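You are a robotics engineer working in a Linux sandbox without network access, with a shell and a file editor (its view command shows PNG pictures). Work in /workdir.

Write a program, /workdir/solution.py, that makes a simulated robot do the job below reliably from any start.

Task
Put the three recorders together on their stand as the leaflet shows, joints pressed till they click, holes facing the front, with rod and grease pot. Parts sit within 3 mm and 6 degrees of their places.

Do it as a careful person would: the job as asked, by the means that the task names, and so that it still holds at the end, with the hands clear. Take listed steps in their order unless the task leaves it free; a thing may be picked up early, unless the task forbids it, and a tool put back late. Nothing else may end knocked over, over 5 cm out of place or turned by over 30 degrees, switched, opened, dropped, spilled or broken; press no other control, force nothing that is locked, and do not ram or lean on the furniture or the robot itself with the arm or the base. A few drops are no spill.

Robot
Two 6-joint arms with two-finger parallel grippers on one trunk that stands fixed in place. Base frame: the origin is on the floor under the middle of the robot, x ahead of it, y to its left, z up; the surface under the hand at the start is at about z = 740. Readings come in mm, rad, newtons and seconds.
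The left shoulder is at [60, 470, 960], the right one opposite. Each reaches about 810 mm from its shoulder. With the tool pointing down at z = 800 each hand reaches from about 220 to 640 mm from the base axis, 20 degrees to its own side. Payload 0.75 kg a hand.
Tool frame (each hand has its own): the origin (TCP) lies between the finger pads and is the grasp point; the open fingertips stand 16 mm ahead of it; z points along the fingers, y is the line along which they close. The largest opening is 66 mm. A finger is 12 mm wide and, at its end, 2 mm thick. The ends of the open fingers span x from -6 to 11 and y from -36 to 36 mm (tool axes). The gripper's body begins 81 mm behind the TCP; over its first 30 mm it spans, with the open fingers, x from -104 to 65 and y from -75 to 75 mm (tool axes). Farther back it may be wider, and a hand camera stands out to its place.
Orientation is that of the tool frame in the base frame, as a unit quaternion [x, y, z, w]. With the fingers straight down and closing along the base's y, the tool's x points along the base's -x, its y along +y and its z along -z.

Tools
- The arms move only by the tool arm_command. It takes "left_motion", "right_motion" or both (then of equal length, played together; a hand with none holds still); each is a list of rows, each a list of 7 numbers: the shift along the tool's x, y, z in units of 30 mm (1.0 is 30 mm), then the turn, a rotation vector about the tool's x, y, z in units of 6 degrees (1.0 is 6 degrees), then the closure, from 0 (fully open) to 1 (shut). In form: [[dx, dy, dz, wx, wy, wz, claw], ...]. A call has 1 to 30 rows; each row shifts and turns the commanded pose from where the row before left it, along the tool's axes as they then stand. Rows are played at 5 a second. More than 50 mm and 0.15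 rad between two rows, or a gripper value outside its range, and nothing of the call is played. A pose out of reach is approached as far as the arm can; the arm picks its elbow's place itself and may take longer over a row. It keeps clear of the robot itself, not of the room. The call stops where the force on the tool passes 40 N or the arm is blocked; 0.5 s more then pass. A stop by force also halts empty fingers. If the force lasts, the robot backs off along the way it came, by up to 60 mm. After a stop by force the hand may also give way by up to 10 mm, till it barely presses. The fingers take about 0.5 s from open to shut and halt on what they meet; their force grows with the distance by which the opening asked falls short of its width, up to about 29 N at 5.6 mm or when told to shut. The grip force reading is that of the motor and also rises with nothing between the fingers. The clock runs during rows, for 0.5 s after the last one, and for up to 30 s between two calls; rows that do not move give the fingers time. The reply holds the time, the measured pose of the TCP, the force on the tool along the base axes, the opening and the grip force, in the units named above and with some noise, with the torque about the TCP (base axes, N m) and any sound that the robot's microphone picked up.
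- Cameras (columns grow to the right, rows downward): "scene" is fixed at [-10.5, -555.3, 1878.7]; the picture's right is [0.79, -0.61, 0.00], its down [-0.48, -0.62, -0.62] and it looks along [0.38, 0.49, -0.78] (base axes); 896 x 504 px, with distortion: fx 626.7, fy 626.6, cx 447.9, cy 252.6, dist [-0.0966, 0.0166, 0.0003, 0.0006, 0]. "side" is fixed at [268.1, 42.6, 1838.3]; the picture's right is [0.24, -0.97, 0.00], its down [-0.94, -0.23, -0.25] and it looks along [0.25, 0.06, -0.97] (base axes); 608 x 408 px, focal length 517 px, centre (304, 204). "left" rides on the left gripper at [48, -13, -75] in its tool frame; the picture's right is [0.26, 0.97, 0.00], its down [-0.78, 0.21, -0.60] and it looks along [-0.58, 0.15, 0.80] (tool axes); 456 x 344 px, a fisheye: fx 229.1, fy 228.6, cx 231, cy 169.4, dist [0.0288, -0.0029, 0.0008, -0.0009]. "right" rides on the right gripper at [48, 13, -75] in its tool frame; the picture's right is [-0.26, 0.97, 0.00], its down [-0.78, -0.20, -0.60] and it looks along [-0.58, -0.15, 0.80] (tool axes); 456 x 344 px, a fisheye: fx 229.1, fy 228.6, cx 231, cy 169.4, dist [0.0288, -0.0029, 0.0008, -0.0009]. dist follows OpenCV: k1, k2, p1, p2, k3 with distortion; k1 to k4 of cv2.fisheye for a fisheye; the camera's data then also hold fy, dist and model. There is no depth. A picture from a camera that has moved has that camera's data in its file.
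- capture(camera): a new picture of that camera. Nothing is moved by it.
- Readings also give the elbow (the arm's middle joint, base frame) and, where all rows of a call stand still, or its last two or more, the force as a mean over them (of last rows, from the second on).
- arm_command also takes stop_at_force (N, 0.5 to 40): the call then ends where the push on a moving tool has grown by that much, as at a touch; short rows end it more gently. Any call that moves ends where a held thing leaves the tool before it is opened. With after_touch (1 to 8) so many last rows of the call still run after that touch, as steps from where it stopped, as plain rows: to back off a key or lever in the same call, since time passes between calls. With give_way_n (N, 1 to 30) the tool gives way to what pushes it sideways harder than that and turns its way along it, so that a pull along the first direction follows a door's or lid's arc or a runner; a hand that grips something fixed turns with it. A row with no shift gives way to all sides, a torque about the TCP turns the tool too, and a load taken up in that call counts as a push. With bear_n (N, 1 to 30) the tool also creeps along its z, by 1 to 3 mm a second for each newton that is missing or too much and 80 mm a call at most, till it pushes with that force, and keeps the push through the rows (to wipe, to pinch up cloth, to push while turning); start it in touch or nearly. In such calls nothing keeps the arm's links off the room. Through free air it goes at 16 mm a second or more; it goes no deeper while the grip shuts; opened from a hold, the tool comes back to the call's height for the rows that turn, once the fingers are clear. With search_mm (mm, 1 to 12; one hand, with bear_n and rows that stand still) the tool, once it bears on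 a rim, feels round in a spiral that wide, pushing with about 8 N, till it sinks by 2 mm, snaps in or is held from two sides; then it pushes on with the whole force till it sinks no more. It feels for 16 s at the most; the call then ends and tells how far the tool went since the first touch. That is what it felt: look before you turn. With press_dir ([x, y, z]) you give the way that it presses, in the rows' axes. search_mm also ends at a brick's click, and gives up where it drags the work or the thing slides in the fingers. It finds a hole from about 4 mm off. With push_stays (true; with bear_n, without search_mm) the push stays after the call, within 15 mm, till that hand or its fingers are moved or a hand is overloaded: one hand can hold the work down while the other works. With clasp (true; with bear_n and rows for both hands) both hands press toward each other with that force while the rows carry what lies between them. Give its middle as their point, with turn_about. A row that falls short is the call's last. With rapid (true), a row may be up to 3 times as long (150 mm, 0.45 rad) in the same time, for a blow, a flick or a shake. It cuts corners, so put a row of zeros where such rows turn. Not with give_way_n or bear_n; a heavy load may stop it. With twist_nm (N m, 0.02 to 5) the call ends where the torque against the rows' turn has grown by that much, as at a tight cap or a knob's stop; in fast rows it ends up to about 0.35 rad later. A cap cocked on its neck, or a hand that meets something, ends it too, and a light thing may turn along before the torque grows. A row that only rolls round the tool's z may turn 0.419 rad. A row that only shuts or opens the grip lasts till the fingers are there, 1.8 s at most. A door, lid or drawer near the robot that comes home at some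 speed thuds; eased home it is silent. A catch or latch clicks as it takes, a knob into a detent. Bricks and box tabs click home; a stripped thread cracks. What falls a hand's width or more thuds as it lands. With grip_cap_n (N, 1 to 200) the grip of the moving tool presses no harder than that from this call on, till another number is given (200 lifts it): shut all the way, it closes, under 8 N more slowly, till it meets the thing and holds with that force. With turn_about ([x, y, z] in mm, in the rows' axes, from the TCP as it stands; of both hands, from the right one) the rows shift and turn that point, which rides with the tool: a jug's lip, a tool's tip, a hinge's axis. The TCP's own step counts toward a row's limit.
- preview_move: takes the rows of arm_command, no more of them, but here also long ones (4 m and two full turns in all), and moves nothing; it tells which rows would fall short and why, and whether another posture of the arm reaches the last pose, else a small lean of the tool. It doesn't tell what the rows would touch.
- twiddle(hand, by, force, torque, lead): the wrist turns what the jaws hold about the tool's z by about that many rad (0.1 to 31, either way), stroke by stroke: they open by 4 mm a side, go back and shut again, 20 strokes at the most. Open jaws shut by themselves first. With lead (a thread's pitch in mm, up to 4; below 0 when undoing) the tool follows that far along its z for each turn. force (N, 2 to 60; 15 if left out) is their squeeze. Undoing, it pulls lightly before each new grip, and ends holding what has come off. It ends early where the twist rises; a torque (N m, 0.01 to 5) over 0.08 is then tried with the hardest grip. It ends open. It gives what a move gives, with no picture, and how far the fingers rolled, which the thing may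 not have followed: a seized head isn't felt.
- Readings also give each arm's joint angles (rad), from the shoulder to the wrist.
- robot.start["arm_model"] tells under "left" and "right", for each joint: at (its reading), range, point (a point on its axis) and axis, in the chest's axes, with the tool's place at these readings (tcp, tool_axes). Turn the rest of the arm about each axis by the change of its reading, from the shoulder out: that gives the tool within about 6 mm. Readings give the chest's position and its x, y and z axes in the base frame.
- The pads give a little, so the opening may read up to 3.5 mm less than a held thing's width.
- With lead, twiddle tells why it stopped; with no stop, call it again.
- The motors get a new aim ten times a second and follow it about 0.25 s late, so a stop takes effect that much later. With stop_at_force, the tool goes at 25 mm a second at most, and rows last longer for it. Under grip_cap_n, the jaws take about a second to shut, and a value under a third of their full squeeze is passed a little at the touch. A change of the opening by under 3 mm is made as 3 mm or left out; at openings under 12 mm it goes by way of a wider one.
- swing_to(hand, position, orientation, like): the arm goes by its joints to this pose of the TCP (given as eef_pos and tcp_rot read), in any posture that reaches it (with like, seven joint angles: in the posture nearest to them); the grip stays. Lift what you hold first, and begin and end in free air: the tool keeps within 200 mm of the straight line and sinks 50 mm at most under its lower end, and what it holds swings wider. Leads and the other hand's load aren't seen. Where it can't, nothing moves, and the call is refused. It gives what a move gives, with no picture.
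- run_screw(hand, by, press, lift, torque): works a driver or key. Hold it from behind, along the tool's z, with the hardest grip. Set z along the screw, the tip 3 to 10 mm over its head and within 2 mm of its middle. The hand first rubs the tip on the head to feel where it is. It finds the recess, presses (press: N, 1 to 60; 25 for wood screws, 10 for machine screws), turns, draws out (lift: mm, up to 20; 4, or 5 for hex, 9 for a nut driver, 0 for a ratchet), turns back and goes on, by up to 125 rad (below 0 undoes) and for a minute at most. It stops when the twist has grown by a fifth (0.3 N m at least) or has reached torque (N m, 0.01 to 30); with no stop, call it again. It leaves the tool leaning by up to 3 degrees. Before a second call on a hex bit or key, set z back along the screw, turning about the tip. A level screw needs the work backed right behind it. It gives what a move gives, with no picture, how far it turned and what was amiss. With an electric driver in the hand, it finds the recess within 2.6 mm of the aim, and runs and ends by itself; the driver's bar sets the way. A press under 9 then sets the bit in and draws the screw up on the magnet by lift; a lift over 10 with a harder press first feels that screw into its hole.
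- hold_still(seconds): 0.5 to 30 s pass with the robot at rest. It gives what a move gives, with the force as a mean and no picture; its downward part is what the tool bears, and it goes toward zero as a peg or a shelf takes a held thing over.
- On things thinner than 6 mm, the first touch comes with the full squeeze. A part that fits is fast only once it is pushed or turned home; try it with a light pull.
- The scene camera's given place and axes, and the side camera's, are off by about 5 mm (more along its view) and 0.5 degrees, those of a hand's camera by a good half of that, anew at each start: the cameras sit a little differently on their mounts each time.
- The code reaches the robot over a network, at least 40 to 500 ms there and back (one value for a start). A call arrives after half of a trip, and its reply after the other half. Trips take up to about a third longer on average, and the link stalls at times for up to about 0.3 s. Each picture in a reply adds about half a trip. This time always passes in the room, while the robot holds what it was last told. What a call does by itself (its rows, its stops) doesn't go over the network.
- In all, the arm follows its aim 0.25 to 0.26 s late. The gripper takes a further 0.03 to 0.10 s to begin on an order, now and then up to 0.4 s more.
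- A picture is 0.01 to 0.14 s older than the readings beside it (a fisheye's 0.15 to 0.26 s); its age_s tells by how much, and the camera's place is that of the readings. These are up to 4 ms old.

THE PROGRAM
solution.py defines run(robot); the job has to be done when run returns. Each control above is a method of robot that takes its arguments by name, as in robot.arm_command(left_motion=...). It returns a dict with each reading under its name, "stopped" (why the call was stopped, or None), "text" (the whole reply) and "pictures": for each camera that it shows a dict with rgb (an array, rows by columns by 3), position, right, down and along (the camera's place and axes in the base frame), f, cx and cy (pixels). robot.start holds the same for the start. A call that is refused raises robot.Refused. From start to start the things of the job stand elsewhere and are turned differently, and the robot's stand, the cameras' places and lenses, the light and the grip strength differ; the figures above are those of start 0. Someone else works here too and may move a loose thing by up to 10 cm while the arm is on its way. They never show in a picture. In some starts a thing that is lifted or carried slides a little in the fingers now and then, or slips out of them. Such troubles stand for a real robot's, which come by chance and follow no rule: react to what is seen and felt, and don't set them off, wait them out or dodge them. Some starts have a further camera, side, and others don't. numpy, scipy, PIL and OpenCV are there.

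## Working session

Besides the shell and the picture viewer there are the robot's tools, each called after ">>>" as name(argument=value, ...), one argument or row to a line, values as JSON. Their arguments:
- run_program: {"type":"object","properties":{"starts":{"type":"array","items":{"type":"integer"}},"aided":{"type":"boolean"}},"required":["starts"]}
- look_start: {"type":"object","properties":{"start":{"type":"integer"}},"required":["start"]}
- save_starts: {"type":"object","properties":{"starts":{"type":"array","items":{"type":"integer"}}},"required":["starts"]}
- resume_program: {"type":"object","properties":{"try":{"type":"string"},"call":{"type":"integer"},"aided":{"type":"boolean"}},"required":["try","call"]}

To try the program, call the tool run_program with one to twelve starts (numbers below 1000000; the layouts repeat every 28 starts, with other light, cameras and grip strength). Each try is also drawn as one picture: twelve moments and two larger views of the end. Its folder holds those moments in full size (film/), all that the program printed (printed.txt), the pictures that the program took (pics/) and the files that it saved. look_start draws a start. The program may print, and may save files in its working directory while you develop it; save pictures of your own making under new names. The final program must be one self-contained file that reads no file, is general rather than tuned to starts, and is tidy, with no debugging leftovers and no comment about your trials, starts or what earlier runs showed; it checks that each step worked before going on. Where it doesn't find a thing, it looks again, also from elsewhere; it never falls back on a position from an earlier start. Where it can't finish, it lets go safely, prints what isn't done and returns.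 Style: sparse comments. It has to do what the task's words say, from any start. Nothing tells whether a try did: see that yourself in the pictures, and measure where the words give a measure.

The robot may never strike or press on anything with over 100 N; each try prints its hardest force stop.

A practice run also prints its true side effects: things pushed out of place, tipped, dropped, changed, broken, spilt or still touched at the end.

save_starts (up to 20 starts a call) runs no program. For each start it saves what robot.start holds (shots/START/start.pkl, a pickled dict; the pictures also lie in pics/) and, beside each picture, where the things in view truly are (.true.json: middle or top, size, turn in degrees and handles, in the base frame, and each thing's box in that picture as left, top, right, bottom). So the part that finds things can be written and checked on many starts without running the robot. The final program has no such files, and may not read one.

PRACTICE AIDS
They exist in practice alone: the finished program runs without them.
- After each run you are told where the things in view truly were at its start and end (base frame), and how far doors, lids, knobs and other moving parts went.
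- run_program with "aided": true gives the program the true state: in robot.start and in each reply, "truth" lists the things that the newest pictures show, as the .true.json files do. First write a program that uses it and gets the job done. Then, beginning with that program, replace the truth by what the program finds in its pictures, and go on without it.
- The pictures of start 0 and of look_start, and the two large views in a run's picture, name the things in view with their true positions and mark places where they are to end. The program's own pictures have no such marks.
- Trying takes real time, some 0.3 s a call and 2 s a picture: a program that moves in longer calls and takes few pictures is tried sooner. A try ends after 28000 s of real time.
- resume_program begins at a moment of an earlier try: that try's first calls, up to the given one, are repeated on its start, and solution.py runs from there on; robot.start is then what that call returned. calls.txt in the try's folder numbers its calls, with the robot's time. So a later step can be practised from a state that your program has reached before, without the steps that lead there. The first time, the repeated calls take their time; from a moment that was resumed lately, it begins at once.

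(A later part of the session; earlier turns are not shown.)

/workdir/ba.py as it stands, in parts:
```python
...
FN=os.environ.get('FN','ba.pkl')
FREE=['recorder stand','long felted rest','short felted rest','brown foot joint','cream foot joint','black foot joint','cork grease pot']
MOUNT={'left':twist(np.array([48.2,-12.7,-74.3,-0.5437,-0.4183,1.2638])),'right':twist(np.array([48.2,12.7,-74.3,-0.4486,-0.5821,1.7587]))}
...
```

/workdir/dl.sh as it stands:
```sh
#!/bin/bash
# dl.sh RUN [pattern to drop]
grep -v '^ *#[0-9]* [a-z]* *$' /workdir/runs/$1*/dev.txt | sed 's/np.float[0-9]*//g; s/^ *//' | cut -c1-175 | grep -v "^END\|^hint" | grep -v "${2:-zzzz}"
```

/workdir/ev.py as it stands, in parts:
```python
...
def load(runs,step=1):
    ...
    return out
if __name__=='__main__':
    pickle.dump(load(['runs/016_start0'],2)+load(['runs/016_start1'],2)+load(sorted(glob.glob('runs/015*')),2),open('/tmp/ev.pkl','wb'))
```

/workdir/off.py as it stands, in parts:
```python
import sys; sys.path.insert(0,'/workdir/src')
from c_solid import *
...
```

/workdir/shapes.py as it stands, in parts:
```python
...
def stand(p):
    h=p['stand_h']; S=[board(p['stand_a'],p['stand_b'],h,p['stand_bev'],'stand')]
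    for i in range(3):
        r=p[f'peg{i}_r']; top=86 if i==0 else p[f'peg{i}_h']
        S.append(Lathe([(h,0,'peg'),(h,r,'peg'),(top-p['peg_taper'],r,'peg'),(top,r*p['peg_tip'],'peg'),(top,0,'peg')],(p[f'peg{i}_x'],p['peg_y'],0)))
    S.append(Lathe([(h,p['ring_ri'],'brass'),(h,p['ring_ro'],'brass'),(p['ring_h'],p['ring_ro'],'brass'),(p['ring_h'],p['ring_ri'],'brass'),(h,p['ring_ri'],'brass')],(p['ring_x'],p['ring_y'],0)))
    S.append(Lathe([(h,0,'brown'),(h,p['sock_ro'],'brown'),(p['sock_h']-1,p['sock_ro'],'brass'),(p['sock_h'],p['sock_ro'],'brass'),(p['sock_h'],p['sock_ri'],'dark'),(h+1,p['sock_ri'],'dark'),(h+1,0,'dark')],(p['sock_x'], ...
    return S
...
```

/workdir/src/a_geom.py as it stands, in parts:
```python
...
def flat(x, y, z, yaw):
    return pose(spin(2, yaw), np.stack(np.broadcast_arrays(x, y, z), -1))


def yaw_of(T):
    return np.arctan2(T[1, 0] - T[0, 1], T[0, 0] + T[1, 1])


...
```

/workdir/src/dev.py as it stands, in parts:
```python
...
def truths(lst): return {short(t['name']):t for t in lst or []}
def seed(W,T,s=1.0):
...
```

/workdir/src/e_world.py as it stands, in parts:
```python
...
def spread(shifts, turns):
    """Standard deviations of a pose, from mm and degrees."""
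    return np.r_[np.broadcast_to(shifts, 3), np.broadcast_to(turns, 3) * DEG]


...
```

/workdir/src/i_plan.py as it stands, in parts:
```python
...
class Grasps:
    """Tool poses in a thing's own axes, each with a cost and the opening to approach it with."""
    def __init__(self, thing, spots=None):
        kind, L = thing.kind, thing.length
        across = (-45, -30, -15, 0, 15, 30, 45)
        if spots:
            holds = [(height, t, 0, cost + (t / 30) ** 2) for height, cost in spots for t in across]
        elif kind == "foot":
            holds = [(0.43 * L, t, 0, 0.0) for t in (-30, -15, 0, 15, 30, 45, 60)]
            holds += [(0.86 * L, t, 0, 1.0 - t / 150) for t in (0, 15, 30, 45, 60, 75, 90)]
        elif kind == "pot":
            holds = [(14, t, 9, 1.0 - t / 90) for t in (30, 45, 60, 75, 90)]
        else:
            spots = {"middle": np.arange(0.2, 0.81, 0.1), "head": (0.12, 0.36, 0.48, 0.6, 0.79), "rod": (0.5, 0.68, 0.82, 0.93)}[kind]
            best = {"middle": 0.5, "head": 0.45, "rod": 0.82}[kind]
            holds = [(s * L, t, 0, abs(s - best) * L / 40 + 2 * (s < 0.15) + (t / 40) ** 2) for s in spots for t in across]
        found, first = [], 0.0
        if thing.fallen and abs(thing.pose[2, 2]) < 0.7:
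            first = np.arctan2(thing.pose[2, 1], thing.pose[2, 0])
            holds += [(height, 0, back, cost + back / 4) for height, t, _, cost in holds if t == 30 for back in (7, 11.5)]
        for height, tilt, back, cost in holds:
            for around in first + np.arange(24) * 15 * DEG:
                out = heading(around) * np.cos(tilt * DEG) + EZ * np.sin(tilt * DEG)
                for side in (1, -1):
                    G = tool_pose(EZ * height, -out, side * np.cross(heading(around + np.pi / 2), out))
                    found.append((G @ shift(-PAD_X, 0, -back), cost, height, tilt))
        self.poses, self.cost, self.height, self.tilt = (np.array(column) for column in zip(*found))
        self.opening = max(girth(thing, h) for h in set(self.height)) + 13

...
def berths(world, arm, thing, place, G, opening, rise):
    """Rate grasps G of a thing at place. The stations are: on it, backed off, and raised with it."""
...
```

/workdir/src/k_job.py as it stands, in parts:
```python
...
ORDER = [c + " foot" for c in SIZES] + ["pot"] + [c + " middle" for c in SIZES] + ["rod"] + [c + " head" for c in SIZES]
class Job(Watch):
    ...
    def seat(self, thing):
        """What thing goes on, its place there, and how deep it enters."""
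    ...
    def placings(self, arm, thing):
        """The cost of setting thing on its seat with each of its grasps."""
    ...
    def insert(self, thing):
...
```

```bash
cd /workdir; cat > feas.py <<'E'
import sys; sys.path.insert(0,'/workdir/src')
from dev import *
import json,glob,h_motion
def layout(s):
    start=pickle.load(open(f'/workdir/shots/{s}/start.pkl','rb')); T={}
    for f in glob.glob(f'/workdir/shots/{s}/pics/*.true.json'):
        d=json.load(open(f)); T.update(truths(d if isinstance(d,list) else d.get('things')))
    class R: pass
    r=R(); r.start=start; r.Refused=Exception
    J=Job(r); seed(J.world,T)
    for n,t in J.things.items():
        if t.local is None: J.world.put(t,None,flat(350,600 if 'short' in n or n in('pot','cream foot') else -400,740,0),spread(1,1))
    return J,T
def seat_it(J,t):
    base,place,_=J.seat(t); t.parent=base; t.local=inv(base.pose)@place
if __name__=='__main__':
  k_job.trace=lambda *a:None
  for s in map(int,sys.argv[1:]):
    J,T=layout(s); out=[]
    for n in ORDER:
        t=J.things[n]; G=J.grasps[t]=Grasps(t)
        pl=[J.placings(a,t) for a in J.arms.values()]
        pk=[berths(J.world,a,t,t.pose,G.poses,G.opening,45)[0] for a in J.arms.values()]
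        out.append('%4.1f/%4.1f'%(min(p.min() for p in pk),min(p.min() for p in pl)))
        seat_it(J,t)
    st=J.stand.pose; lf=J.things['leaflet'].pose
    print('%2d %4.0f %4.0f %4.0f lf %3.0f%s|'%(s,st[0,3],st[1,3],yaw_of(st)/DEG,lf[0,3],' ' if 'leaflet' in T else '?'),' '.join(out),flush=True)
E
export OMP_NUM_THREADS=1 OPENBLAS_NUM_THREADS=1; time (python3 feas.py $(seq 0 13) > o1.txt & python3 feas.py $(seq 14 27) > o2.txt; wait); cat o1.txt o2.txt
```

```text
 0  470  157 -101 lf 795?|  0.0/ 0.2  0.0/ 0.1  0.0/ 0.1  0.5/ 3.8  1.8/ 0.1  0.4/ 0.0  0.4/ 0.0  0.6/ 0.0  0.6/ 0.2  0.5/ 0.2  0.0/ 0.3
 1  438  157  -29 lf 795?|  0.0/ 0.2  0.0/ 0.1  0.0/ 0.0  0.8/ 7.2  0.8/ 0.4  0.4/ 0.3  0.4/ 0.1  0.4/ 0.2  0.3/ 0.4  0.2/ 0.2  0.1/ 0.3
 2  552   94 -119 lf 795?|  0.0/ 0.5  0.0/ 0.1  0.0/ 0.0  0.5/ 4.6  1.2/ 0.0  0.6/ 0.0  0.4/ 0.0  0.6/ 0.0  0.6/ 0.1  0.4/ 0.1  0.0/ 0.3
 3  477  102 -116 lf 795?|  0.0/ 0.2  0.0/ 0.0  0.0/ 0.0  1.4/ 5.6  2.0/ 0.2  0.4/ 0.0  0.4/ 0.0  0.6/ 0.0  0.6/ 0.1  0.4/ 0.1  0.0/ 0.3
 4  538  221   14 lf 811 |  0.1/ 0.2  0.0/ 0.2  0.0/ 0.1  0.5/ inf  2.6/ 0.2  3.5/ 0.2  1.1/ 0.0  1.3/ 0.1  0.6/ 0.3  0.4/ 0.3  0.1/ 0.3
 5  547  -33 -165 lf 795?|  0.1/ 0.4  0.0/ 1.4  0.0/ 5.5  0.5/ 5.3  0.4/ 0.1  0.4/ 0.8  0.4/ 2.1  0.4/ 0.0  0.6/ 0.1  0.4/ 0.3  0.1/ 2.5
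 6  456   92  -98 lf 795?|  0.0/ 0.2  0.0/ 0.2  0.0/ 0.1  1.7/ 5.2  1.3/ 0.0  0.5/ 0.1  0.4/ 0.0  0.6/ 0.0  0.6/ 0.2  0.5/ 0.2  0.0/ 0.3
 7  464   44  -95 lf 795?|  0.0/ 0.3  0.0/ 0.1  0.0/ 0.1  0.5/ 4.6  1.1/ 0.0  0.6/ 0.1  0.4/ 0.0  0.8/ 0.0  0.6/ 0.1  0.3/ 0.3  0.0/ 0.3
 8  513   72  163 lf 795?|  0.0/ 0.2  0.0/ 0.1  0.0/ 1.8  0.8/ 3.6  1.4/ 0.0  0.4/ 0.4  0.4/ 0.9  0.4/ 0.0  0.6/ 0.2  0.3/ 0.3  0.0/ 0.4
 9  467  141  -91 lf 795?|  0.0/ 0.2  0.0/ 0.1  0.0/ 0.1  0.8/ 5.5  1.3/ 0.2  0.4/ 0.1  0.4/ 0.0  0.4/ 0.0  0.6/ 0.2  0.4/ 0.2  0.0/ 0.3
10  449  105 -106 lf 795?|  0.1/ 0.4  0.0/ 0.2  0.0/ 0.1  0.8/ 4.7  0.8/ 0.0  0.5/ 0.1  0.4/ 0.0  0.4/ 0.0  0.8/ 0.2  0.8/ 0.2  0.1/ 0.3
11  458  147  -78 lf 795?|  0.0/ 0.2  0.0/ 0.1  0.0/ 0.1  0.8/ 5.2  2.5/ 0.3  0.4/ 0.2  0.4/ 0.0  0.4/ 0.1  0.6/ 0.2  0.4/ 0.3  0.0/ 0.3
12  558  179  -33 lf 795?|  0.0/ 0.5  0.0/ 0.2  0.0/ 0.1  0.9/ inf  6.4/ 0.7  1.6/ 0.3  3.1/ 0.0  0.3/ 2.1  0.6/ 1.4  0.3/ 0.4  0.0/ 0.3
13  439   87  163 lf 795?|  0.0/ 0.2  0.0/ 0.2  0.0/ 0.2  0.5/ 3.6  0.6/ 0.1  0.4/ 0.0  0.4/ 0.2  0.4/ 0.0  0.9/ 0.2  0.9/ 0.2  0.2/ 0.4
14  488   78   20 lf 795?|  0.1/ 0.4  0.0/ 0.1  0.0/ 0.0  0.5/ 7.6  3.2/ 0.1  0.4/ 0.1  0.5/ 0.0  0.7/ 0.0  0.6/ 0.2  0.4/ 0.2  0.1/ 0.3
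15  491  145  -92 lf 795?|  0.0/ 0.2  0.0/ 0.2  0.0/ 0.1  0.9/ 4.6  3.3/ 0.2  0.4/ 0.1  0.4/ 0.0  0.4/ 0.0  0.6/ 0.2  0.3/ 0.2  0.0/ 0.3
16  403   65  143 lf 795?|  0.0/ 0.2  0.0/ 0.2  0.0/ 0.0  0.5/ 3.6  0.4/ 0.1  0.4/ 0.0  0.4/ 0.0  0.4/ 0.0  0.6/ 0.1  0.4/ 0.2  0.0/ 0.3
17  486   33   30 lf 795?|  0.0/ 0.4  0.0/ 0.0  0.0/ 0.0  0.5/ inf  0.7/ 0.0  0.6/ 0.0  0.4/ 0.0  0.7/ 0.0  0.6/ 0.1  0.4/ 0.1  0.0/ 0.3
18  489   92  -71 lf 795?|  0.0/ 0.3  0.0/ 0.2  0.0/ 0.1  0.8/ 5.2  0.4/ 0.4  0.4/ 0.2  0.4/ 0.0  0.4/ 0.0  0.8/ 0.1  0.6/ 0.3  0.1/ 0.3
19  516  171 -150 lf 782 |  0.0/ 0.1  0.0/ 0.1  0.0/ 0.1  0.5/ 3.6  2.1/ 0.0  0.4/ 0.1  0.4/ 0.1  0.4/ 0.0  0.6/ 0.1  0.4/ 0.2  0.0/ 0.3
20  469  147  -72 lf 803 |  0.0/ 0.2  0.0/ 0.1  0.0/ 0.1  0.5/ 4.7  1.8/ 0.3  0.4/ 0.2  0.4/ 0.0  0.4/ 0.1  0.6/ 0.2  0.4/ 0.3  0.0/ 0.3
21  501  156   30 lf 795?|  0.1/ 0.4  0.0/ 0.0  0.0/ 0.1  0.5/ 5.1  0.4/ 0.1  0.4/ 0.0  0.4/ 0.0  0.4/ 0.0  0.4/ 0.2  0.3/ 0.1  0.0/ 0.3
22  515  164  -89 lf 795?|  0.1/ 0.2  0.0/ 0.2  0.0/ 0.0  1.9/ 4.6  2.1/ 0.2  0.4/ 0.1  0.4/ 0.0  0.4/ 0.2  0.6/ 0.2  0.9/ 0.2  0.0/ 0.3
23  540   67  -90 lf 795?|  0.0/ 1.4  0.0/ 0.1  0.0/ 0.0  0.5/ 5.0  0.5/ 0.4  0.6/ 0.1  0.4/ 0.0  0.5/ 0.0  0.6/ 0.1  1.1/ 0.3  0.0/ 0.3
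24  467   94 -120 lf 795?|  0.0/ 0.4  0.0/ 0.0  0.0/ 0.0  0.5/ 4.8  1.2/ 0.0  0.6/ 0.0  0.4/ 0.0  0.6/ 0.0  0.9/ 0.1  0.9/ 0.1  0.1/ 0.3
25  486  168  -91 lf 795?|  0.0/ 0.2  0.0/ 0.1  0.0/ 0.1  0.5/ 4.6  0.9/ 0.2  0.4/ 0.1  0.4/ 0.0  0.4/ 0.2  0.6/ 0.2  1.1/ 0.2  0.0/ 0.3
26  513   61  -91 lf 795?|  0.0/ 0.7  0.0/ 0.1  0.0/ 0.0  0.5/ 4.8  0.4/ 0.3  0.4/ 0.1  0.4/ 0.0  0.4/ 0.0  0.8/ 0.1  0.8/ 0.3  0.1/ 0.3
27  489   96  -85 lf 795?|  0.0/ 0.2  0.0/ 0.1  0.0/ 0.0  0.8/ 5.1  1.3/ 0.3  0.5/ 0.1  0.4/ 0.0  0.6/ 0.0  0.6/ 0.1  0.4/ 0.3  0.0/ 0.3
real	1m1.951s
user	1m58.977s
sys	0m0.977s
```

```bash
cd /workdir; sed -i 's/holds = \[(14, t, 9, 1.0 - t \/ 90)/holds = [(16.5, t, 10, 1.0 - t \/ 90)/' src/i_plan.py; export OMP_NUM_THREADS=1 OPENBLAS_NUM_THREADS=1; python3 feas.py 4 12 17 14 1 0; ./dl.sh 019_start4 "creep" | awk '/checkpoint brown foot/{exit} 1' | head -220
```

```text
 4  538  221   14 lf 811 |  0.1/ 0.2  0.0/ 0.2  0.0/ 0.1  0.0/ 5.1  2.6/ 0.2  3.5/ 0.2  1.1/ 0.0  1.3/ 0.1  0.6/ 0.3  0.4/ 0.3  0.1/ 0.3
12  558  179  -33 lf 795?|  0.0/ 0.5  0.0/ 0.2  0.0/ 0.1  0.2/ 7.4  6.4/ 0.7  1.6/ 0.3  3.1/ 0.0  0.3/ 2.1  0.6/ 1.4  0.3/ 0.4  0.0/ 0.3
17  486   33   30 lf 795?|  0.0/ 0.4  0.0/ 0.0  0.0/ 0.0  0.0/ 5.7  0.7/ 0.0  0.6/ 0.0  0.4/ 0.0  0.7/ 0.0  0.6/ 0.1  0.4/ 0.1  0.0/ 0.3
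14  488   78   20 lf 795?|  0.1/ 0.4  0.0/ 0.1  0.0/ 0.0  0.0/ 3.9  3.2/ 0.1  0.4/ 0.1  0.5/ 0.0  0.7/ 0.0  0.6/ 0.2  0.4/ 0.2  0.1/ 0.3
 1  438  157  -29 lf 795?|  0.0/ 0.2  0.0/ 0.1  0.0/ 0.0  0.0/ 2.3  0.8/ 0.4  0.4/ 0.3  0.4/ 0.1  0.4/ 0.2  0.3/ 0.4  0.2/ 0.2  0.1/ 0.3
 0  470  157 -101 lf 795?|  0.0/ 0.2  0.0/ 0.1  0.0/ 0.1  0.0/ 1.5  1.8/ 0.1  0.4/ 0.0  0.4/ 0.0  0.6/ 0.0  0.6/ 0.2  0.5/ 0.2  0.0/ 0.3
locate scene leaflet 0.31 [828.77 247.76] -91 136 0.85 was -1.00 0
locate scene leaflet 0.30 [841.01 242.65] -98 140 0.85 was -1.00 116
locate scene leaflet 0.29 [868.94 260.93] -110 142 0.70 was -1.00 119
locate scene long rest 0.20 [565.26 -40.86] -125 39 0.79 was -1.00 0
locate scene long rest 0.19 [561.13 -43.11] -117 39 0.79 was -1.00 31
locate scene long rest 0.19 [570.13 -44.54] 150 49 0.63 was -1.00 31
locate scene stand 0.19 [ 760.88 -522.44] 179 200 0.17 was -1.00 0
locate scene stand 0.19 [ 760.88 -522.44] -1 189 0.20 was -1.00 0
locate scene stand 0.17 [ 760.88 -522.44] -1 189 0.20 was -1.00 0
locate scene stand 0.17 [ 760.88 -522.44] 179 200 0.17 was -1.00 0
locate scene short rest 0.23 [621.22 444.99] -72 12 1.00 was -1.00 0
locate scene short rest 0.19 [624.21 496.55] 30 21 0.76 was -1.00 12
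locate scene short rest 0.17 [ 800.01 -533.81] 1 52 0.31 was -1.00 16
recheck short rest 0.07
locate side short rest 0.76 [609.32 440.97] -74 59 0.90 was 0.07 11
recheck brown head 0.33
recheck cream head 0.24
recheck black head 0.29
#4 side short rest:56/0.2 brown head:71/0.3 cream head:49/0.0 black head:38/0.3
locate side stand 0.90 [556.   213.75] 14 161 0.57 was -1.00 0
locate side stand 0.90 [556.   213.75] -166 163 0.51 was -1.00 91
locate side stand 0.88 [554.6  214.69] 13 161 0.57 was -1.00 91
locate side stand 0.88 [554.6  214.69] -167 163 0.51 was -1.00 91
locate right brown foot 0.73 [ 441.48 -246.77] 0 103 0.98 was -1.00 0
locate right black foot 0.37 [ 448.28 -462.3 ] 0 56 0.09 was -1.00 0
locate right black foot 0.34 [ 640.6 -465.7] 0 50 0.10 was -1.00 0
locate right black foot 0.34 [ 596.8  -465.46] 0 48 0.17 was -1.00 0
locate right pot 0.22 [ 775.7  -471.16] 0 25 0.08 was -1.00 0
locate left cream foot 0.66 [418.76 476.12] 0 70 1.00 was -1.00 0
locate left cream foot 0.57 [419.16 479.39] 0 70 1.00 was -1.00 70
locate right black foot 0.45 [ 376.81 -464.44] 0 57 0.12 was -1.00 0
locate right black foot 0.45 [ 357.35 -465.45] 0 58 0.07 was -1.00 0
locate right black foot 0.40 [ 631.66 -483.93] 0 53 0.02 was -1.00 0
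locate right black foot 0.48 [ 554.72 -499.99] 0 50 0.14 was -1.00 0
locate right black foot 0.43 [ 497.95 -508.35] 0 51 0.14 was -1.00 0
locate right black foot 0.42 [ 509.5  -497.19] 0 49 0.14 was -1.00 0
locate left pot 0.45 [547.35 665.61] 0 19 0.95 was -1.00 0
locate right black foot 0.51 [ 368.85 -470.66] 0 40 0.28 was -1.00 0
locate right black foot 0.46 [ 471.94 -506.26] 0 35 0.00 was -1.00 0
locate right black foot 0.44 [ 537.31 -469.41] 0 34 0.18 was -1.00 0
locate right black foot 0.57 [ 607.36 -231.62] 0 40 0.97 was -1.00 0
locate right black foot 0.50 [ 349.07 -466.73] 0 42 0.17 was -1.00 39
locate right black foot 0.48 [ 704.76 -469.71] 0 47 0.15 was -1.00 39
== checkpoint survey call 50 clock 120.1 cpu 18 [stand [12.1 -5.4 -0. ] tilt 0.0/0 yaw 12.8/14.0]
face black foot 0.27 right [ 81. -41.   2.]
marks black foot px 0/290 at 174 like 0.00 odds 0.06
face black foot 0.29 right [  82. -146.   32.]
marks black foot px 0/241 at 10 like 0.00 odds 0.05
face black foot 0.30 right [96. 32. 30.]
marks black foot px 148/179 at 64 like 0.58 odds 0.19
face black foot 0.18 right [102. 169.  46.]
marks black foot px 0/133 at 58 like 0.00 odds 0.31
face black foot 0.30 right [100.  55.  45.]
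marks black foot px 137/141 at 66 like 0.55 odds 0.68
face black foot 0.29 right [125.  49.  44.]
marks black foot px 0/103 at 114 like 0.00 odds 0.39
face black foot 0.16 right [ 80. -88.  15.]
marks black foot px 0/282 at 114 like 0.00 odds 0.49
ways l inf l inf r inf r 7.6
took black foot right h 23 tilt 60 off 2.0 gap 14.8 of 16.1
#95 right black foot:48/0.6 [black foot [-4.6 -1.8  1. ] tilt 0.6/1 yaw 115.3/57.0]
relay black foot direct inf over 0.9
#97 right black foot:48/0.6 [black foot [-2.6  1.6  0.9] tilt 1.7/1 yaw -147.0/155.0]
ways l 0.8 l 7.3 r inf r 7.2
took black foot left h 47 tilt 75 off 1.2 gap 21.1 of 22.4
#119 left black foot:73/0.9 [black foot [-3.   1.6  1.6] tilt 1.9/0 yaw -147.3/153.0]
#122 left black foot:71/0.9 [black foot [0.6 0.2 2.8] tilt 2.1/4 yaw 12.8/-63.0]
doubt [0.35 0.39] roll inf
#125 right black foot:31/0.7 [black foot [ 0.7 -0.8  0.8] tilt 0.5/3 yaw 12.7/-63.0]
doubt [0.29 0.34] roll inf
entered 24.7 of 31.0 [-0.99  0.13] [-0.3, -0.3, 0.5]
lowered 0.4 [1.4, -0.8, 6.4]
face black foot 0.55 left [ 86. -21.  46.]
marks black foot px 161/176 at 2 like 0.24 odds 0.20
face black foot 0.32 left [ 86. -11.  46.]
marks black foot px 0/152 at -150 like 0.00 odds 0.17
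face black foot 0.38 left [  87. -139.   -0.]
marks black foot px 0/249 at 94 like 0.00 odds 0.30
#144 left leaflet:136/0.3
face black foot 0.32 left [ 81. 147.  19.]
marks black foot px 0/294 at 40 like 0.00 odds 0.22
face black foot 0.21 left [82. -2. 45.]
recheck stand -0.05
marks black foot px 0/230 at -150 like 0.00 odds 0.05
#150 left stand:154/0.3
face black foot 0.42 left [95. 98. 44.]
marks black foot px 0/202 at -150 like 0.00 odds 0.28
face black foot 0.43 left [  83. -159.    2.]
marks black foot px 0/264 at 40 like 0.00 odds 0.21
askew black [53.75] False [inf]
swivel black foot by -53.7 cost 0.6
took black foot left h 47 tilt 75 off 0.6 gap 21.1 of 22.4
turned -53.7
face black foot 0.46 left [ 90. -27.  43.]
marks black foot px 100/162 at 26 like 0.30 odds 0.40
face black foot 0.18 left [120.  -9.  37.]
recheck stand 0.42
marks black foot px 79/123 at 40 like 0.23 odds 0.29
#182 left stand:252/0.3
face black foot 0.17 left [105.  13.  47.]
marks black foot px 0/128 at -136 like 0.00 odds 0.15
face black foot 0.26 left [ 85. 141.  15.]
marks black foot px 0/245 at -136 like 0.00 odds 0.23
face black foot 0.37 left [  87. -114.   10.]
marks black foot px 237/244 at -130 like 0.69 odds 0.98
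#192 left leaflet:152/0.2
askew black [-130.71] True [(1.2)]
swivel black foot by 130.7 cost 1.1
took black foot left h 47 tilt 75 off 1.3 gap 21.0 of 22.4
turned 130.5
face black foot 0.81 left [ 79. -15.  41.]
marks black foot px 224/231 at 2 like 0.78 odds 1.00
askew black [1.19] True [(1.2)]
== checkpoint black foot call 216 clock 470.3 cpu 43 [stand [11.7 -6.7 -0. ] tilt 0.1/0 yaw 12.9/14.0] [black foot [-0.  -0.4 -0.8] tilt 0.0/0 yaw 14.1/14.0]
face cream foot 0.37 left [  99. -137.   13.]
marks cream foot px 257/263 at -150 like 0.76 odds 0.95
ways l 0.3 l 7.2 r inf r inf
took cream foot left h 31 tilt 60 off 2.2 gap 19.2 of 19.1
#237 left cream foot:80/0.6 [cream foot [ 3.8  1.2 -1. ] tilt 1.4/0 yaw -151.2/-150.0]
#240 left cream foot:79/0.6 [cream foot [ 2.3  1.5 -1.1] tilt 1.7/2 yaw 12.5/14.0]
face cream foot 0.00 None []
doubt [0.56 0.76] roll 3.9
#243 right cream foot:19/0.7 [cream foot [ 2.1  2.1 -1.7] tilt 0.1/3 yaw 13.1/14.0]
doubt [0.46 0.75] roll 3.9
#247 right cream foot:19/0.8 [cream foot [ 0.9  1.8 -1.7] tilt 0.9/3 yaw 13.3/14.0]
doubt [0.43 0.63] roll 3.9
#249 right cream foot:29/0.6 [cream foot [ 1.   1.7 -1.6] tilt 1.0/3 yaw 13.3/14.0]
doubt [0.41 0.62] roll 3.9
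#251 right cream foot:35/0.8 [cream foot [ 1.   1.6 -0.5] tilt 1.2/3 yaw 13.3/14.0]
doubt [0.35 0.6 ] roll 3.9
entered 41.0 of 42.0 [ 2.2  -2.19] [-0.1, 0.1, 1.8]
lowered -0.8 [-2.0, 3.0, 7.7]
recheck long rest 0.07
#272 left leaflet:45/0.2 long rest:34/0.3
face cream foot 0.85 left [108. -16.  29.]
marks cream foot px 200/206 at 0 like 0.82 odds 1.00
face cream foot 0.95 left [100. -10.  30.]
marks cream foot px 234/235 at -2 like 0.79 odds 1.00
askew cream [-0.29] True [(0.9)]
== checkpoint cream foot call 282 clock 578.0 cpu 51 [stand [12.1 -5.3 -0. ] tilt 0.1/0 yaw 13.1/14.0] [cream foot [-0.3 -0.2 -0.3] tilt 0.2/0 yaw 12.8/13.0]
face brown foot 0.44 right [120. -72.   5.]
marks brown foot px 0/306 at 40 like 0.00 odds 0.06
face brown foot 0.46 right [130.  96.  40.]
marks brown foot px 0/216 at 172 like 0.00 odds 0.24
face brown foot 0.72 right [ 129. -173.   12.]
marks brown foot px 0/269 at -84 like 0.00 odds 0.28
face brown foot 0.57 right [126. -63.   8.]
marks brown foot px 274/283 at -78 like 0.66 odds 0.97
#298 right cream foot:25/0.3
ways l inf l inf r inf r 7.1
took brown foot right h 45 tilt 60 off 0.6 gap 24.1 of 24.9
#309 right brown foot:105/0.5 [brown foot [-5.5 -0.   0.9] tilt 0.1/0 yaw -77.9/-77.0]
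relay brown foot direct inf over 0.4
#311 right brown foot:84/0.5 [brown foot [-2.7  0.8  0.4] tilt 0.2/0 yaw 149.3/150.0]
ways l 0.3 l 7.2 r inf r 7.2
took brown foot left h 45 tilt 60 off 1.1 gap 25.6 of 24.9
#333 left brown foot:74/0.4 [brown foot [-2.1  0.4 -0. ] tilt 0.5/1 yaw 149.2/149.0]
#335 left brown foot:101/0.3 [brown foot [-0.9  0.9 -2.1] tilt 0.4/2 yaw 12.8/3.0]
face brown foot 0.00 right [217. -54.  17.]
doubt [0.79 2.59] roll 6.2
#340 right brown foot:44/0.8 [brown foot [-0.5 -0.7  0.2] tilt 0.9/1 yaw 13.1/3.0]
doubt [0.41 0.96] roll 6.2
#344 right brown foot:38/0.9 [brown foot [ 0.2 -0.3  0.3] tilt 0.6/1 yaw 13.0/3.0]
doubt [0.37 0.63] roll 6.2
#348 right brown foot:26/1.0 [brown foot [-0.5 -0.6  0.4] tilt 0.5/1 yaw 13.0/3.0]
doubt [0.34 0.58] roll 6.2
#353 right brown foot:46/0.7 [brown foot [-0.2  0.1 -0.4] tilt 0.3/1 yaw 13.1/3.0]
doubt [0.29 0.53] roll 6.2
entered 56.5 of 62.0 [0.33 0.65] [0.4, -0.7, 2.5]
lowered 1.0 [0.6, -1.4, 0.7]
recheck short rest -0.08
#367 left leaflet:28/0.2 short rest:30/0.3
face brown foot 1.03 left [138. -10.   9.]
marks brown foot px 255/255 at -12 like 0.66 odds 0.99
#374 left leaflet:28/0.0
askew brown [-10.7] True [(1.2)]
swivel brown foot by 10.7 cost 0.2
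took brown foot left h 45 tilt 30 off 0.8 gap 22.9 of 24.9
turned 10.7
face brown foot 1.12 left [128. -12.  18.]
marks brown foot px 257/259 at -2 like 0.81 odds 1.00
askew brown [-1.8] True [(1.1)]
```

```bash
cd /workdir; ./dl.sh 019_start3 "creep\|^doubt" | awk '/checkpoint survey/{f=1} f' | grep -v "^locate.* 0\.[0-3][0-9] \[" | head -300
```

```text
== checkpoint survey call 40 clock 100.2 cpu 13 [stand [-0.4 -3.5  0. ] tilt 0.0/0 yaw -116.5/-116.0]
face black foot 0.25 right [  89. -135.   15.]
marks black foot px 210/243 at -104 like 0.86 odds 0.99
ways l inf l inf r 3.2 r 7.6
took black foot right h 47 tilt 60 off 0.8 gap 21.1 of 22.4
#60 right black foot:148/0.9 [black foot [-2.1 -0.3 -0.1] tilt 0.5/0 yaw -104.6/-104.0]
DROP black foot [ 622. -342.  812.]
!! the black foot slipped out of the right hand
#67 left black middle:21/0.3
face black foot 0.21 right [ 97. -21.  24.]
marks black foot px 120/179 at -70 like 0.61 odds 0.21
face black foot 0.28 right [  78. -118.   30.]
marks black foot px 275/284 at -104 like 0.82 odds 0.98
ways l inf l inf r 3.1 r 7.5
took black foot right h 47 tilt 60 off 1.4 gap 21.1 of 22.4
#87 right black foot:149/0.9 [black foot [-1.7 -0.7 -0.2] tilt 0.3/0 yaw -103.2/-103.0]
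#90 right black foot:149/0.9 [black foot [-0.6 -0.4 -0.4] tilt 0.6/0 yaw -116.4/-116.0]
face black foot 0.00 left [139. -20.   6.]
#95 left black foot:47/0.6 [black foot [ 0.2 -0.6 -0.7] tilt 0.1/0 yaw -116.8/-117.0]
entered 24.2 of 31.0 [ 0.58 -0.38] [0.2, 0.6, 1.5]
lowered 0.8 [1.6, 1.3, 2.5]
face black foot 1.19 left [81.  8.  8.]
marks black foot px 277/281 at -2 like 0.76 odds 1.00
#113 left leaflet:89/0.2
askew black [-1.09] True [(1.1)]
== checkpoint black foot call 113 clock 220.4 cpu 26 [stand [-0.8 -3.3  0. ] tilt 0.0/0 yaw -116.4/-116.0] [black foot [0.1 0.3 0.2] tilt 0.1/0 yaw -117.5/-116.0]
face cream foot 0.34 left [101.   8.   4.]
marks cream foot px 262/265 at 0 like 0.77 odds 0.96
ways l 0.6 l 7.0 r inf r inf
took cream foot left h 31 tilt 60 off 1.8 gap 19.6 of 19.1
#133 left cream foot:79/0.6 [cream foot [ 2.1  2.2 -1.1] tilt 2.0/0 yaw -0.5/0.0]
#135 left cream foot:82/0.7 [cream foot [ 3.6 -1.3 -0.9] tilt 2.0/2 yaw -116.2/-116.0]
face cream foot 0.00 right [126. 103.  16.]
#138 right cream foot:62/0.5 [cream foot [ 1.9 -0.5 -0.4] tilt 1.3/4 yaw -116.4/-116.0]
#141 right cream foot:53/0.7 [cream foot [ 0.9 -1.1 -1. ] tilt 0.7/2 yaw -116.6/-116.0]
#146 right cream foot:37/0.6 [cream foot [ 0.9  0.  -1.1] tilt 0.3/1 yaw -116.7/-116.0]
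entered 38.7 of 42.0 [-1.35  0.09] [-1.1, -0.9, 1.3]
lowered 0.2 [1.7, -1.7, 3.1]
face cream foot 1.16 left [105.  -8.   5.]
marks cream foot px 232/237 at 4 like 0.78 odds 1.00
askew cream [2.98] True [(1.2)]
swivel cream foot by -3.0 cost 0.0
took cream foot left h 31 tilt 15 off 0.8 gap 16.9 of 19.1
turned -2.9
askew cream [0.37] True [(1.2)]
== checkpoint cream foot call 183 clock 317.8 cpu 33 [stand [-1.5 -3.3  0. ] tilt 0.0/0 yaw -116.3/-116.0] [cream foot [0.6 1.5 0.2] tilt 0.5/0 yaw -115.9/-118.0]
ways l inf l inf r inf r 7.2
took brown foot right h 45 tilt 60 off 0.6 gap 25.6 of 24.9
#199 right brown foot:107/0.4 [brown foot [-1.2 -1.2  0.4] tilt 0.4/1 yaw -86.5/-86.0]
relay brown foot direct inf over 0.7
#201 right brown foot:88/0.5 [brown foot [-1.   1.1  0.4] tilt 0.9/1 yaw -109.3/-109.0]
ways l 0.4 l 7.3 r inf r 7.2
recheck stand -0.13
#214 left stand:37/0.2
recheck stand -0.14
#217 left stand:34/0.2
took brown foot left h 45 tilt 60 off 1.8 gap 24.5 of 24.9
#225 left brown foot:85/0.4 [brown foot [-0.1  1.7 -0.5] tilt 0.4/0 yaw -109.6/-109.0]
recheck cream head -0.29
#227 left brown foot:100/0.3 cream head:29/0.3 [brown foot [-0.7 -0.5 -3.2] tilt 0.5/3 yaw -115.8/-116.0]
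face brown foot 0.00 right [161.  35.   9.]
#233 right brown foot:33/1.0 [brown foot [0.6 0.5 0. ] tilt 1.3/2 yaw -116.3/-116.0]
#236 right brown foot:51/0.9 [brown foot [0.7 0.9 0.4] tilt 1.6/2 yaw -116.3/-116.0]
entered 56.9 of 62.0 [-0.89 -0.92] [2.0, 0.1, 2.5]
lowered 0.6 [-0.2, 0.8, 4.5]
face brown foot 1.21 left [128.  -6.   4.]
marks brown foot px 274/276 at 0 like 0.78 odds 1.00
askew brown [-0.01] True [(1.1)]
== checkpoint brown foot call 251 clock 420.7 cpu 42 [stand [-2.5 -3.6  0. ] tilt 0.0/0 yaw -116.4/-116.0] [brown foot [1.2 0.8 0. ] tilt 0.2/0 yaw -116.4/-116.0]
ways l inf l 9.1 r inf r inf
recheck short rest -0.08
#258 left short rest:36/0.3
recheck short rest -0.08
#260 left short rest:32/0.1
took pot left h 14 tilt 60 off 1.6 gap 28.6 of 29.8
recheck short rest -0.08
#268 left leaflet:26/0.3 pot:34/0.9 short rest:32/0.2 [pot [ 2.2 -0.4  0.1] tilt 0.6/4 yaw 0.2/14.0]
recheck long rest 0.08
#275 left pot:34/1.0 long rest:43/0.3 [pot [0.3 0.7 1.1] tilt 1.2/4 yaw 4.5/18.0]
#282 right pot:37/0.9 [pot [-0.1  0.3 -0.3] tilt 3.0/2 yaw 4.0/17.0]
entered 0.1 of 6.0 [-0.03  0.44] [0.0, -0.8, 2.5]
lowered -0.2 [-1.0, 1.7, 9.3]
recheck long rest -0.02
#294 left long rest:50/0.1
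== checkpoint pot call 294 clock 479.1 cpu 47 [stand [-2.3 -3.  -0. ] tilt 0.0/0 yaw -116.3/-116.0] [pot [ 0.1 -0.   0.3] tilt 0.0/0 yaw 3.6/17.0]
ways l inf l inf l inf r inf r 33.7 r 10.0
took black middle right h 49 tilt -45 off 0.6 gap 15.8 of 17.0
#314 right leaflet:28/0.0 black middle:110/0.9 [black middle [-0.1  0.9 -0.7] tilt 89.0/90 yaw -91.6/-92.0]
regrasp black middle direct inf over 1.8
#318 right black middle:129/0.6 [black middle [-0.  -1.2 -1.7] tilt 63.9/64 yaw -16.2/-28.0]
#321 left black middle:71/0.9 [black middle [ 0.1 -0.1 -0.8] tilt 64.1/64 yaw -15.8/-27.0]
#323 left black middle:84/0.9 [black middle [ 0.1  0.  -0.4] tilt 64.2/64 yaw -15.8/-27.0]
took black middle left h 86 tilt 15 off 0.5 gap 14.4 of 18.0
#330 right black middle:78/0.9 [black middle [ 0.3  0.7 -1.6] tilt 63.9/64 yaw -16.3/-27.0]
#331 left black middle:88/0.9 [black middle [ 0.5  0.6 -0.8] tilt 64.1/64 yaw -16.1/-27.0]
#338 left black middle:88/0.9 [black middle [ 1.1 -0.   0.5] tilt 0.8/0 yaw -116.4/-117.0]
face black middle 0.38 right [124.  18.   7.]
marks black middle px 159/268 at -2 like 0.68 odds 1.00
#342 right black middle:110/1.0 [black middle [ 2.   1.1 -0.7] tilt 0.3/0 yaw -117.8/-117.0]
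#347 right black middle:57/0.8 [black middle [ 0.9  0.4 -0.5] tilt 0.3/1 yaw -116.6/-116.0]
entered 9.1 of 10.7 [1.15 0.4 ] [0.2, 0.1, 5.5]
heard snap
pressed 4 ['snap'] 12.9 1.2
face black foot 0.73 left [113.  18.   9.]
marks black foot px 150/158 at -2 like 0.75 odds 1.00
#363 left leaflet:56/0.3
askew black [-0.67 -1.37] True [(1.1), (0.9)]
== checkpoint black middle call 363 clock 591.9 cpu 56 [stand [-2.3 -2.6 -0. ] tilt 0.0/0 yaw -116.4/-116.0] [black foot [ 0.2  0.8 -0.2] tilt 0.1/0 yaw -117.0/-117.0] [black 
ways l inf l inf l inf r inf r 31.0 r 7.1
took cream middle right h 64 tilt -30 off 1.9 gap 18.5 of 20.3
#376 right cream middle:126/0.8 [cream middle [-1.8 -1.  -0.2] tilt 89.4/90 yaw -92.3/-92.0]
DROP cream middle [ 546. -227.  877.]
heard thud
regrasp cream middle direct inf over 1.3
!! the cream middle slipped out of the right hand
ways l inf l inf l inf r inf r 33.8 r 9.3
took cream middle right h 48 tilt -15 off 0.5 gap 26.8 of 19.9
!! the fingers missed the cream middle
ways l inf l inf l inf r inf r 32.5 r 8.3
took cream middle right h 64 tilt -15 off 0.9 gap 17.3 of 20.3
#414 right cream middle:109/1.0 [cream middle [-3.  -0.4 -1.5] tilt 96.8/98 yaw -108.8/57.0]
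regrasp cream middle direct inf over 1.7
#417 right cream middle:68/1.0 [cream middle [-1.6 -1.4  1.5] tilt 106.5/108 yaw -54.5/89.0]
#422 left cream middle:76/0.8 [cream middle [0.8 0.3 0.8] tilt 107.9/107 yaw -173.8/90.0]
!! the cream middle is not where it was
regrasp cream middle direct inf over 1.0
#429 right cream middle:116/0.9 [cream middle [ 0.3 -1.   0.4] tilt 49.3/50 yaw -125.6/-123.0]
#434 left cream middle:110/0.7 [cream middle [ 0.1 -0.2  0.4] tilt 50.1/50 yaw -124.5/-124.0]
#437 left cream middle:122/0.7 [cream middle [-0.1  0.7 -0.4] tilt 50.1/50 yaw -123.6/-124.0]
took cream middle left h 96 tilt 15 off 0.4 gap 18.4 of 21.1
#444 right cream middle:108/1.0 [cream middle [-0.2  0.9 -1.7] tilt 49.8/50 yaw -123.9/-124.0]
#445 left cream middle:126/0.6 [cream middle [ 0.1  0.8 -1.4] tilt 50.1/50 yaw -122.0/-124.0]
#449 left leaflet:54/0.3 cream middle:103/0.8 [cream middle [-1.2  1.2  0. ] tilt 1.7/0 yaw -117.7/-118.0]
#452 right cream middle:98/0.6 [cream middle [ 0.9 -0.4 -0.3] tilt 1.6/2 yaw -116.2/-117.0]
#455 right cream middle:68/0.8 [cream middle [ 1.8 -0.7 -0.5] tilt 0.2/1 yaw -115.9/-116.0]
entered 11.2 of 12.8 [-0.16  1.38] [-0.2, 0.2, 3.0]
heard snap
pressed 5 ['snap'] 12.98 0.8
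#471 left leaflet:89/0.3
face cream foot 1.08 left [113.  14.   4.]
marks cream foot px 202/208 at 0 like 0.82 odds 1.00
#473 left leaflet:72/0.3
askew cream [-1.71 -0.72] True [(1.0), (0.6)]
== checkpoint cream middle call 473 clock 758.5 cpu 73 [stand [-2.  -2.3  0. ] tilt 0.0/0 yaw -116.3/-116.0] [cream foot [ 0.1  0.5 -0.2] tilt 0.3/0 yaw -118.0/-118.0] [cream 
ways l inf l inf l inf r inf r 31.7 r 7.6
took brown middle right h 68 tilt -30 off 1.3 gap 25.0 of 26.1
#487 right brown middle:153/1.0 [brown middle [-1.7 -0.3  0.4] tilt 89.6/90 yaw -92.3/-92.0]
regrasp brown middle direct inf over 0.9
#492 right brown middle:69/1.0 [brown middle [-0.  -0.5  1.1] tilt 101.7/102 yaw -35.0/-50.0]
#497 left brown middle:69/0.6 [brown middle [-1.1  0.1  0.2] tilt 102.7/103 yaw -34.7/-50.0]
#499 left brown middle:72/0.8 [brown middle [ 0.5 -0.  -0.3] tilt 103.2/103 yaw -34.7/-50.0]
took brown middle left h 114 tilt 15 off 3.1 gap 24.8 of 27.2
#509 right long rest:23/0.0 brown middle:49/1.0 [brown middle [0.7 0.3 1.2] tilt 103.2/100 yaw -34.6/-50.0]
#510 left brown middle:104/0.7 [brown middle [-0.3  0.1  1.4] tilt 100.7/100 yaw -35.4/-50.0]
#517 left brown middle:123/0.9 [brown middle [ 1.1  0.3 -1.1] tilt 0.5/0 yaw -116.5/-117.0]
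face brown middle 0.41 right [187.  22.  13.]
marks brown middle px 267/501 at -2 like 0.83 odds 1.00
#521 right brown middle:88/0.9 [brown middle [ 0.4 -0.1 -1.1] tilt 0.8/1 yaw -117.5/-117.0]
#527 right brown middle:93/1.0 [brown middle [ 1.  -0.2 -1.3] tilt 0.1/0 yaw -116.2/-116.0]
entered 12.5 of 16.8 [0.22 0.7 ] [-0.4, 0.8, 2.7]
heard snap
pressed 5 ['snap'] 14.52 -0.2
face brown foot 1.19 left [133.   1.   2.]
marks brown foot px 269/269 at 0 like 0.76 odds 1.00
askew brown [-0.29 -2.03] True [(0.9), (0.9)]
== checkpoint brown middle call 549 clock 876.0 cpu 79 [stand [-2.6 -3.   0. ] tilt 0.0/0 yaw -116.4/-116.0] [brown foot [1.2 0.8 0.1] tilt 0.2/0 yaw -116.6/-116.0] [brown mid
ways l inf l inf l inf r 2.5 r 32.1
took rod right h 153 tilt -15 off 0.6 gap 2.5 of 5.2
#563 right rod:27/1.0 [rod [-1.7 -0.1  0.1] tilt 90.2/90 yaw -92.4/-92.0]
DROP rod [ 395. -363.  874.]
heard thud
!! the rod slipped out of the right hand
locate right rod 0.57 [ 449.46 -259.85] 152 73 0.93 was -1.00 0
locate right rod 0.52 [ 450.19 -254.87] 152 56 0.91 was -1.00 68
ways l inf l inf l inf r 5.9 r 35.7 r 11.4
took rod right h 184 tilt 0 off 0.6 gap 12.4 of 13.2
#585 right rod:47/0.8 [rod [-1.2  0.2 -1.1] tilt 87.8/89 yaw 151.6/151.0]
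!! swing_to was refused: it found no way there; nothing moved
#589 right rod:44/0.9 [rod [ 5.3  2.5 -0.4] tilt 2.6/1 yaw -66.8/-102.0]
#592 left rod:16/1.0 [rod [ 1.6 -0.2 -1.5] tilt 3.1/3 yaw -66.4/-102.0]
#596 left rod:94/1.0 [rod [ 0.3  0.3 -1.2] tilt 0.6/0 yaw -66.5/-102.0]
#600 left rod:68/1.0 [rod [ 0.7  0.2 -0.5] tilt 0.2/0 yaw -66.3/-102.0]
#602 left rod:84/1.0 cream middle:45/0.1 [rod [ 0.   0.6 -0.8] tilt 0.1/0 yaw -66.2/-102.0]
entered 31.6 of 38.0 [ 0.01 -0.65] [0.3, 1.0, 0.5]
lowered -0.5 [-0.6, -2.4, 2.4]
== checkpoint rod call 616 clock 975.5 cpu 90 [stand [-2.3 -2.7  0. ] tilt 0.0/0 yaw -116.4/-116.0] [rod [-1.   0.1  0.4] tilt 1.0/2 yaw -66.5/-102.0]
ways l 1.7 l 31.6 r inf r inf r inf
took black head left h 45 tilt -15 off 0.7 gap 16.9 of 19.7
#628 left black head:186/0.8 [black head [ 1.6  0.4 -0.5] tilt 90.0/90 yaw -86.3/-90.0]
DROP black head [553. 352. 815.]
!! the black head slipped out of the left hand
ways l 2.0 l 31.9 r inf r inf r inf
took black head left h 45 tilt -15 off 1.6 gap 16.9 of 19.7
#675 left black head:183/0.8 [black head [1.  1.3 0.3] tilt 89.7/90 yaw -86.1/-90.0]
#679 left black head:200/0.6 [black head [0.4 0.2 1.2] tilt 0.9/1 yaw -116.7/-120.0]
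face black head 0.40 right [137.  30.  36.]
marks black head px 0/0 at -6 like 0.00 odds 0.86
#681 right black head:33/1.0 [black head [-0.2  0.6  0.4] tilt 1.1/1 yaw -116.8/-120.0]
face black head 0.31 right [135.  36.  41.]
marks black head px 0/0 at -6 like 0.00 odds 0.86
#683 right black head:31/0.8 [black head [0.5 0.2 0.7] tilt 1.1/1 yaw -116.7/-120.0]
face black head 0.33 right [167.  25.  43.]
marks black head px 299/299 at -8 like 0.84 odds 1.00
#685 right black head:36/0.9 [black head [-0.   0.6  0.9] tilt 1.1/1 yaw -116.7/-120.0]
face black head 0.31 right [163.  27.  45.]
marks black head px 295/295 at -8 like 0.79 odds 0.99
#687 right black head:40/0.9 [black head [-0.1  0.7  0.6] tilt 1.1/1 yaw -116.6/-120.0]
face black head 0.28 right [183.  26.  34.]
marks black head px 0/0 at -6 like 0.00 odds 0.86
#689 right black head:24/1.0 [black head [-0.1  0.7  0.3] tilt 1.1/1 yaw -116.6/-120.0]
face black head 0.33 right [160.  24.  48.]
marks black head px 329/340 at -4 like 0.90 odds 1.00
#691 right black head:44/0.9 [black head [-0.3  0.7  1. ] tilt 1.2/1 yaw -119.4/-120.0]
#693 left black head:200/0.6 [black head [-0.1  0.1  0.3] tilt 1.3/0 yaw -123.2/-120.0]
#699 right black head:56/0.9 [black head [0.3 0.2 0.5] tilt 0.3/1 yaw -116.1/-113.0]
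entered 10.7 of 13.2 [-0.18 -0.68] [-1.1, 1.0, 3.2]
heard snap
pressed 5 ['snap'] 11.75 -0.1
face black foot 0.77 left [117.   3.  10.]
marks black foot px 141/142 at 0 like 0.70 odds 1.00
askew black [0.22 0.43 1.29] True [(0.9), (0.7), (0.9)]
== checkpoint black head call 720 clock 1164.3 cpu 148 [stand [-2.2 -2.9  0. ] tilt 0.0/0 yaw -116.3/-116.0] [black foot [-0.2  1.  -0.3] tilt 0.5/0 yaw -116.1/-117.0] [black 
ways l 1.5 l 31.2 r inf r inf r inf
took cream head left h 59 tilt -15 off 0.4 gap 20.9 of 23.5
recheck brown head -0.04
#734 left brown head:52/0.3 cream head:155/0.8 [cream head [ 0.5  0.7 -0.3] tilt 90.9/90 yaw -89.1/-90.0]
#738 left cream head:188/0.7 [cream head [ 1.3  0.9 -1.3] tilt 0.3/1 yaw -117.2/-117.0]
#743 right cream head:107/0.8 [cream head [ 1.1  1.5 -0.8] tilt 0.8/1 yaw -116.1/-116.0]
entered 12.0 of 15.8 [ 0.42 -0.01] [0.9, -0.4, 2.0]
heard snap
pressed 6 ['snap'] 20.29 -0.8
face cream foot 1.17 left [103.  10.   0.]
#765 left leaflet:80/0.3 cream foot:35/0.3
askew cream [-1.9  -0.85 -1.19] True [(1.0), (0.8), (0.8)]
== checkpoint cream head call 765 clock 1229.3 cpu 152 [stand [-2.1 -2.7  0. ] tilt 0.0/0 yaw -116.3/-116.0] [cream foot [ 1.1  0.2 -0.2] tilt 0.3/0 yaw -118.2/-118.0] [cream 
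ways l 1.7 l 30.7 r inf r inf r inf
took brown head left h 85 tilt -15 off 0.9 gap 29.7 of 30.9
#781 left brown head:269/0.6 [brown head [0.4 0.5 0.7] tilt 90.1/90 yaw -88.5/-90.0]
DROP brown head [558. 395. 876.]
!! the brown head slipped out of the left hand
ways l 4.4 l 33.9 r inf r inf r inf
took brown head left h 141 tilt -15 off 0.8 gap 33.5 of 35.9
#803 left brown head:164/0.5 [brown head [ 0.9 -1.  -0.1] tilt 100.7/102 yaw -29.4/-174.0]
#807 left brown head:167/0.5 [brown head [ 2.7  1.  -1.6] tilt 1.1/1 yaw -116.1/-7.0]
face brown head 0.12 right [164. 113.   9.]
marks brown head px 1486/1487 at 110 like 0.94 odds 1.00
#809 right brown head:101/0.9 [brown head [ 2.2  0.6 -0.7] tilt 0.7/1 yaw -5.9/-7.0]
!! the brown head faces another way
regrasp brown head direct inf over inf
#814 left brown head:164/0.8 [brown head [ 1.5  0.  -0.5] tilt 86.9/88 yaw -53.9/-76.0]
#817 right brown head:83/0.8 [brown head [-0.4 -0.1  0.8] tilt 87.4/88 yaw -55.2/-76.0]
#819 right brown head:105/0.9 [brown head [-0.1  0.   1. ] tilt 87.7/88 yaw -55.7/-76.0]
took brown head right h 85 tilt 0 off 0.4 gap 27.7 of 30.9
#825 left brown head:100/0.8 [brown head [0.3 0.2 0.7] tilt 87.7/88 yaw -55.3/-76.0]
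#826 right brown head:203/0.6 [brown head [-0.1  0.4  0.4] tilt 87.7/88 yaw -56.9/-76.0]
regrasp brown head direct inf over 2.3
#831 right brown head:186/0.7 [brown head [0.3 0.5 1. ] tilt 101.1/101 yaw -76.7/-70.0]
#836 left brown head:88/0.9 [brown head [-0.2  0.3  1.2] tilt 101.0/101 yaw -76.2/-70.0]
#839 left brown head:94/0.9 [brown head [0.  0.8 1.6] tilt 100.8/101 yaw -76.1/-70.0]
took brown head left h 141 tilt 15 off 1.6 gap 32.6 of 35.9
#849 right brown head:114/0.9 [brown head [-0.   0.6  0.8] tilt 100.2/101 yaw -76.2/-69.0]
#850 left brown head:169/0.7 [brown head [0.5 0.6 1.6] tilt 101.0/101 yaw -75.5/-69.0]
#854 left brown head:188/0.7 [brown head [ 1.5  2.8 -1.1] tilt 0.9/0 yaw -116.8/-119.0]
face brown head 0.24 right [155.  38.   1.]
marks brown head px 1387/1673 at 2 like 0.83 odds 1.00
#858 right brown head:106/0.8 [brown head [ 1.9  1.3 -0.7] tilt 0.5/0 yaw -114.4/-119.0]
#862 right brown head:144/0.7 [brown head [ 1.7  1.  -1. ] tilt 0.1/1 yaw -116.5/-121.0]
entered 15.4 of 20.8 [ 0.13 -1.07] [5.9, -0.5, 0.8]
heard snap
pressed 8 ['snap'] 15.16 -0.7
face brown foot 1.19 left [130.  15.   1.]
marks brown foot px 259/266 at 0 like 0.74 odds 1.00
face brown middle 1.19 left [131.  -8.   3.]
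marks brown middle px 1056/1073 at 2 like 0.80 odds 1.00
face brown head 1.19 left [109. -11.   9.]
marks brown head px 3290/3308 at -4 like 0.90 odds 1.00
askew brown [ 0.62 -0.56 -3.08] True [(0.7), (0.6), (0.7)]
== checkpoint brown head call 892 clock 1433.3 cpu 169 [stand [-2.1 -2.6  0. ] tilt 0.0/0 yaw -116.4/-116.0] [brown foot [1.1 0.4 0. ] tilt 0.3/0 yaw -115.7/-116.0] [brown mid
!! All three recorders, the rod and the pot are in place.
```

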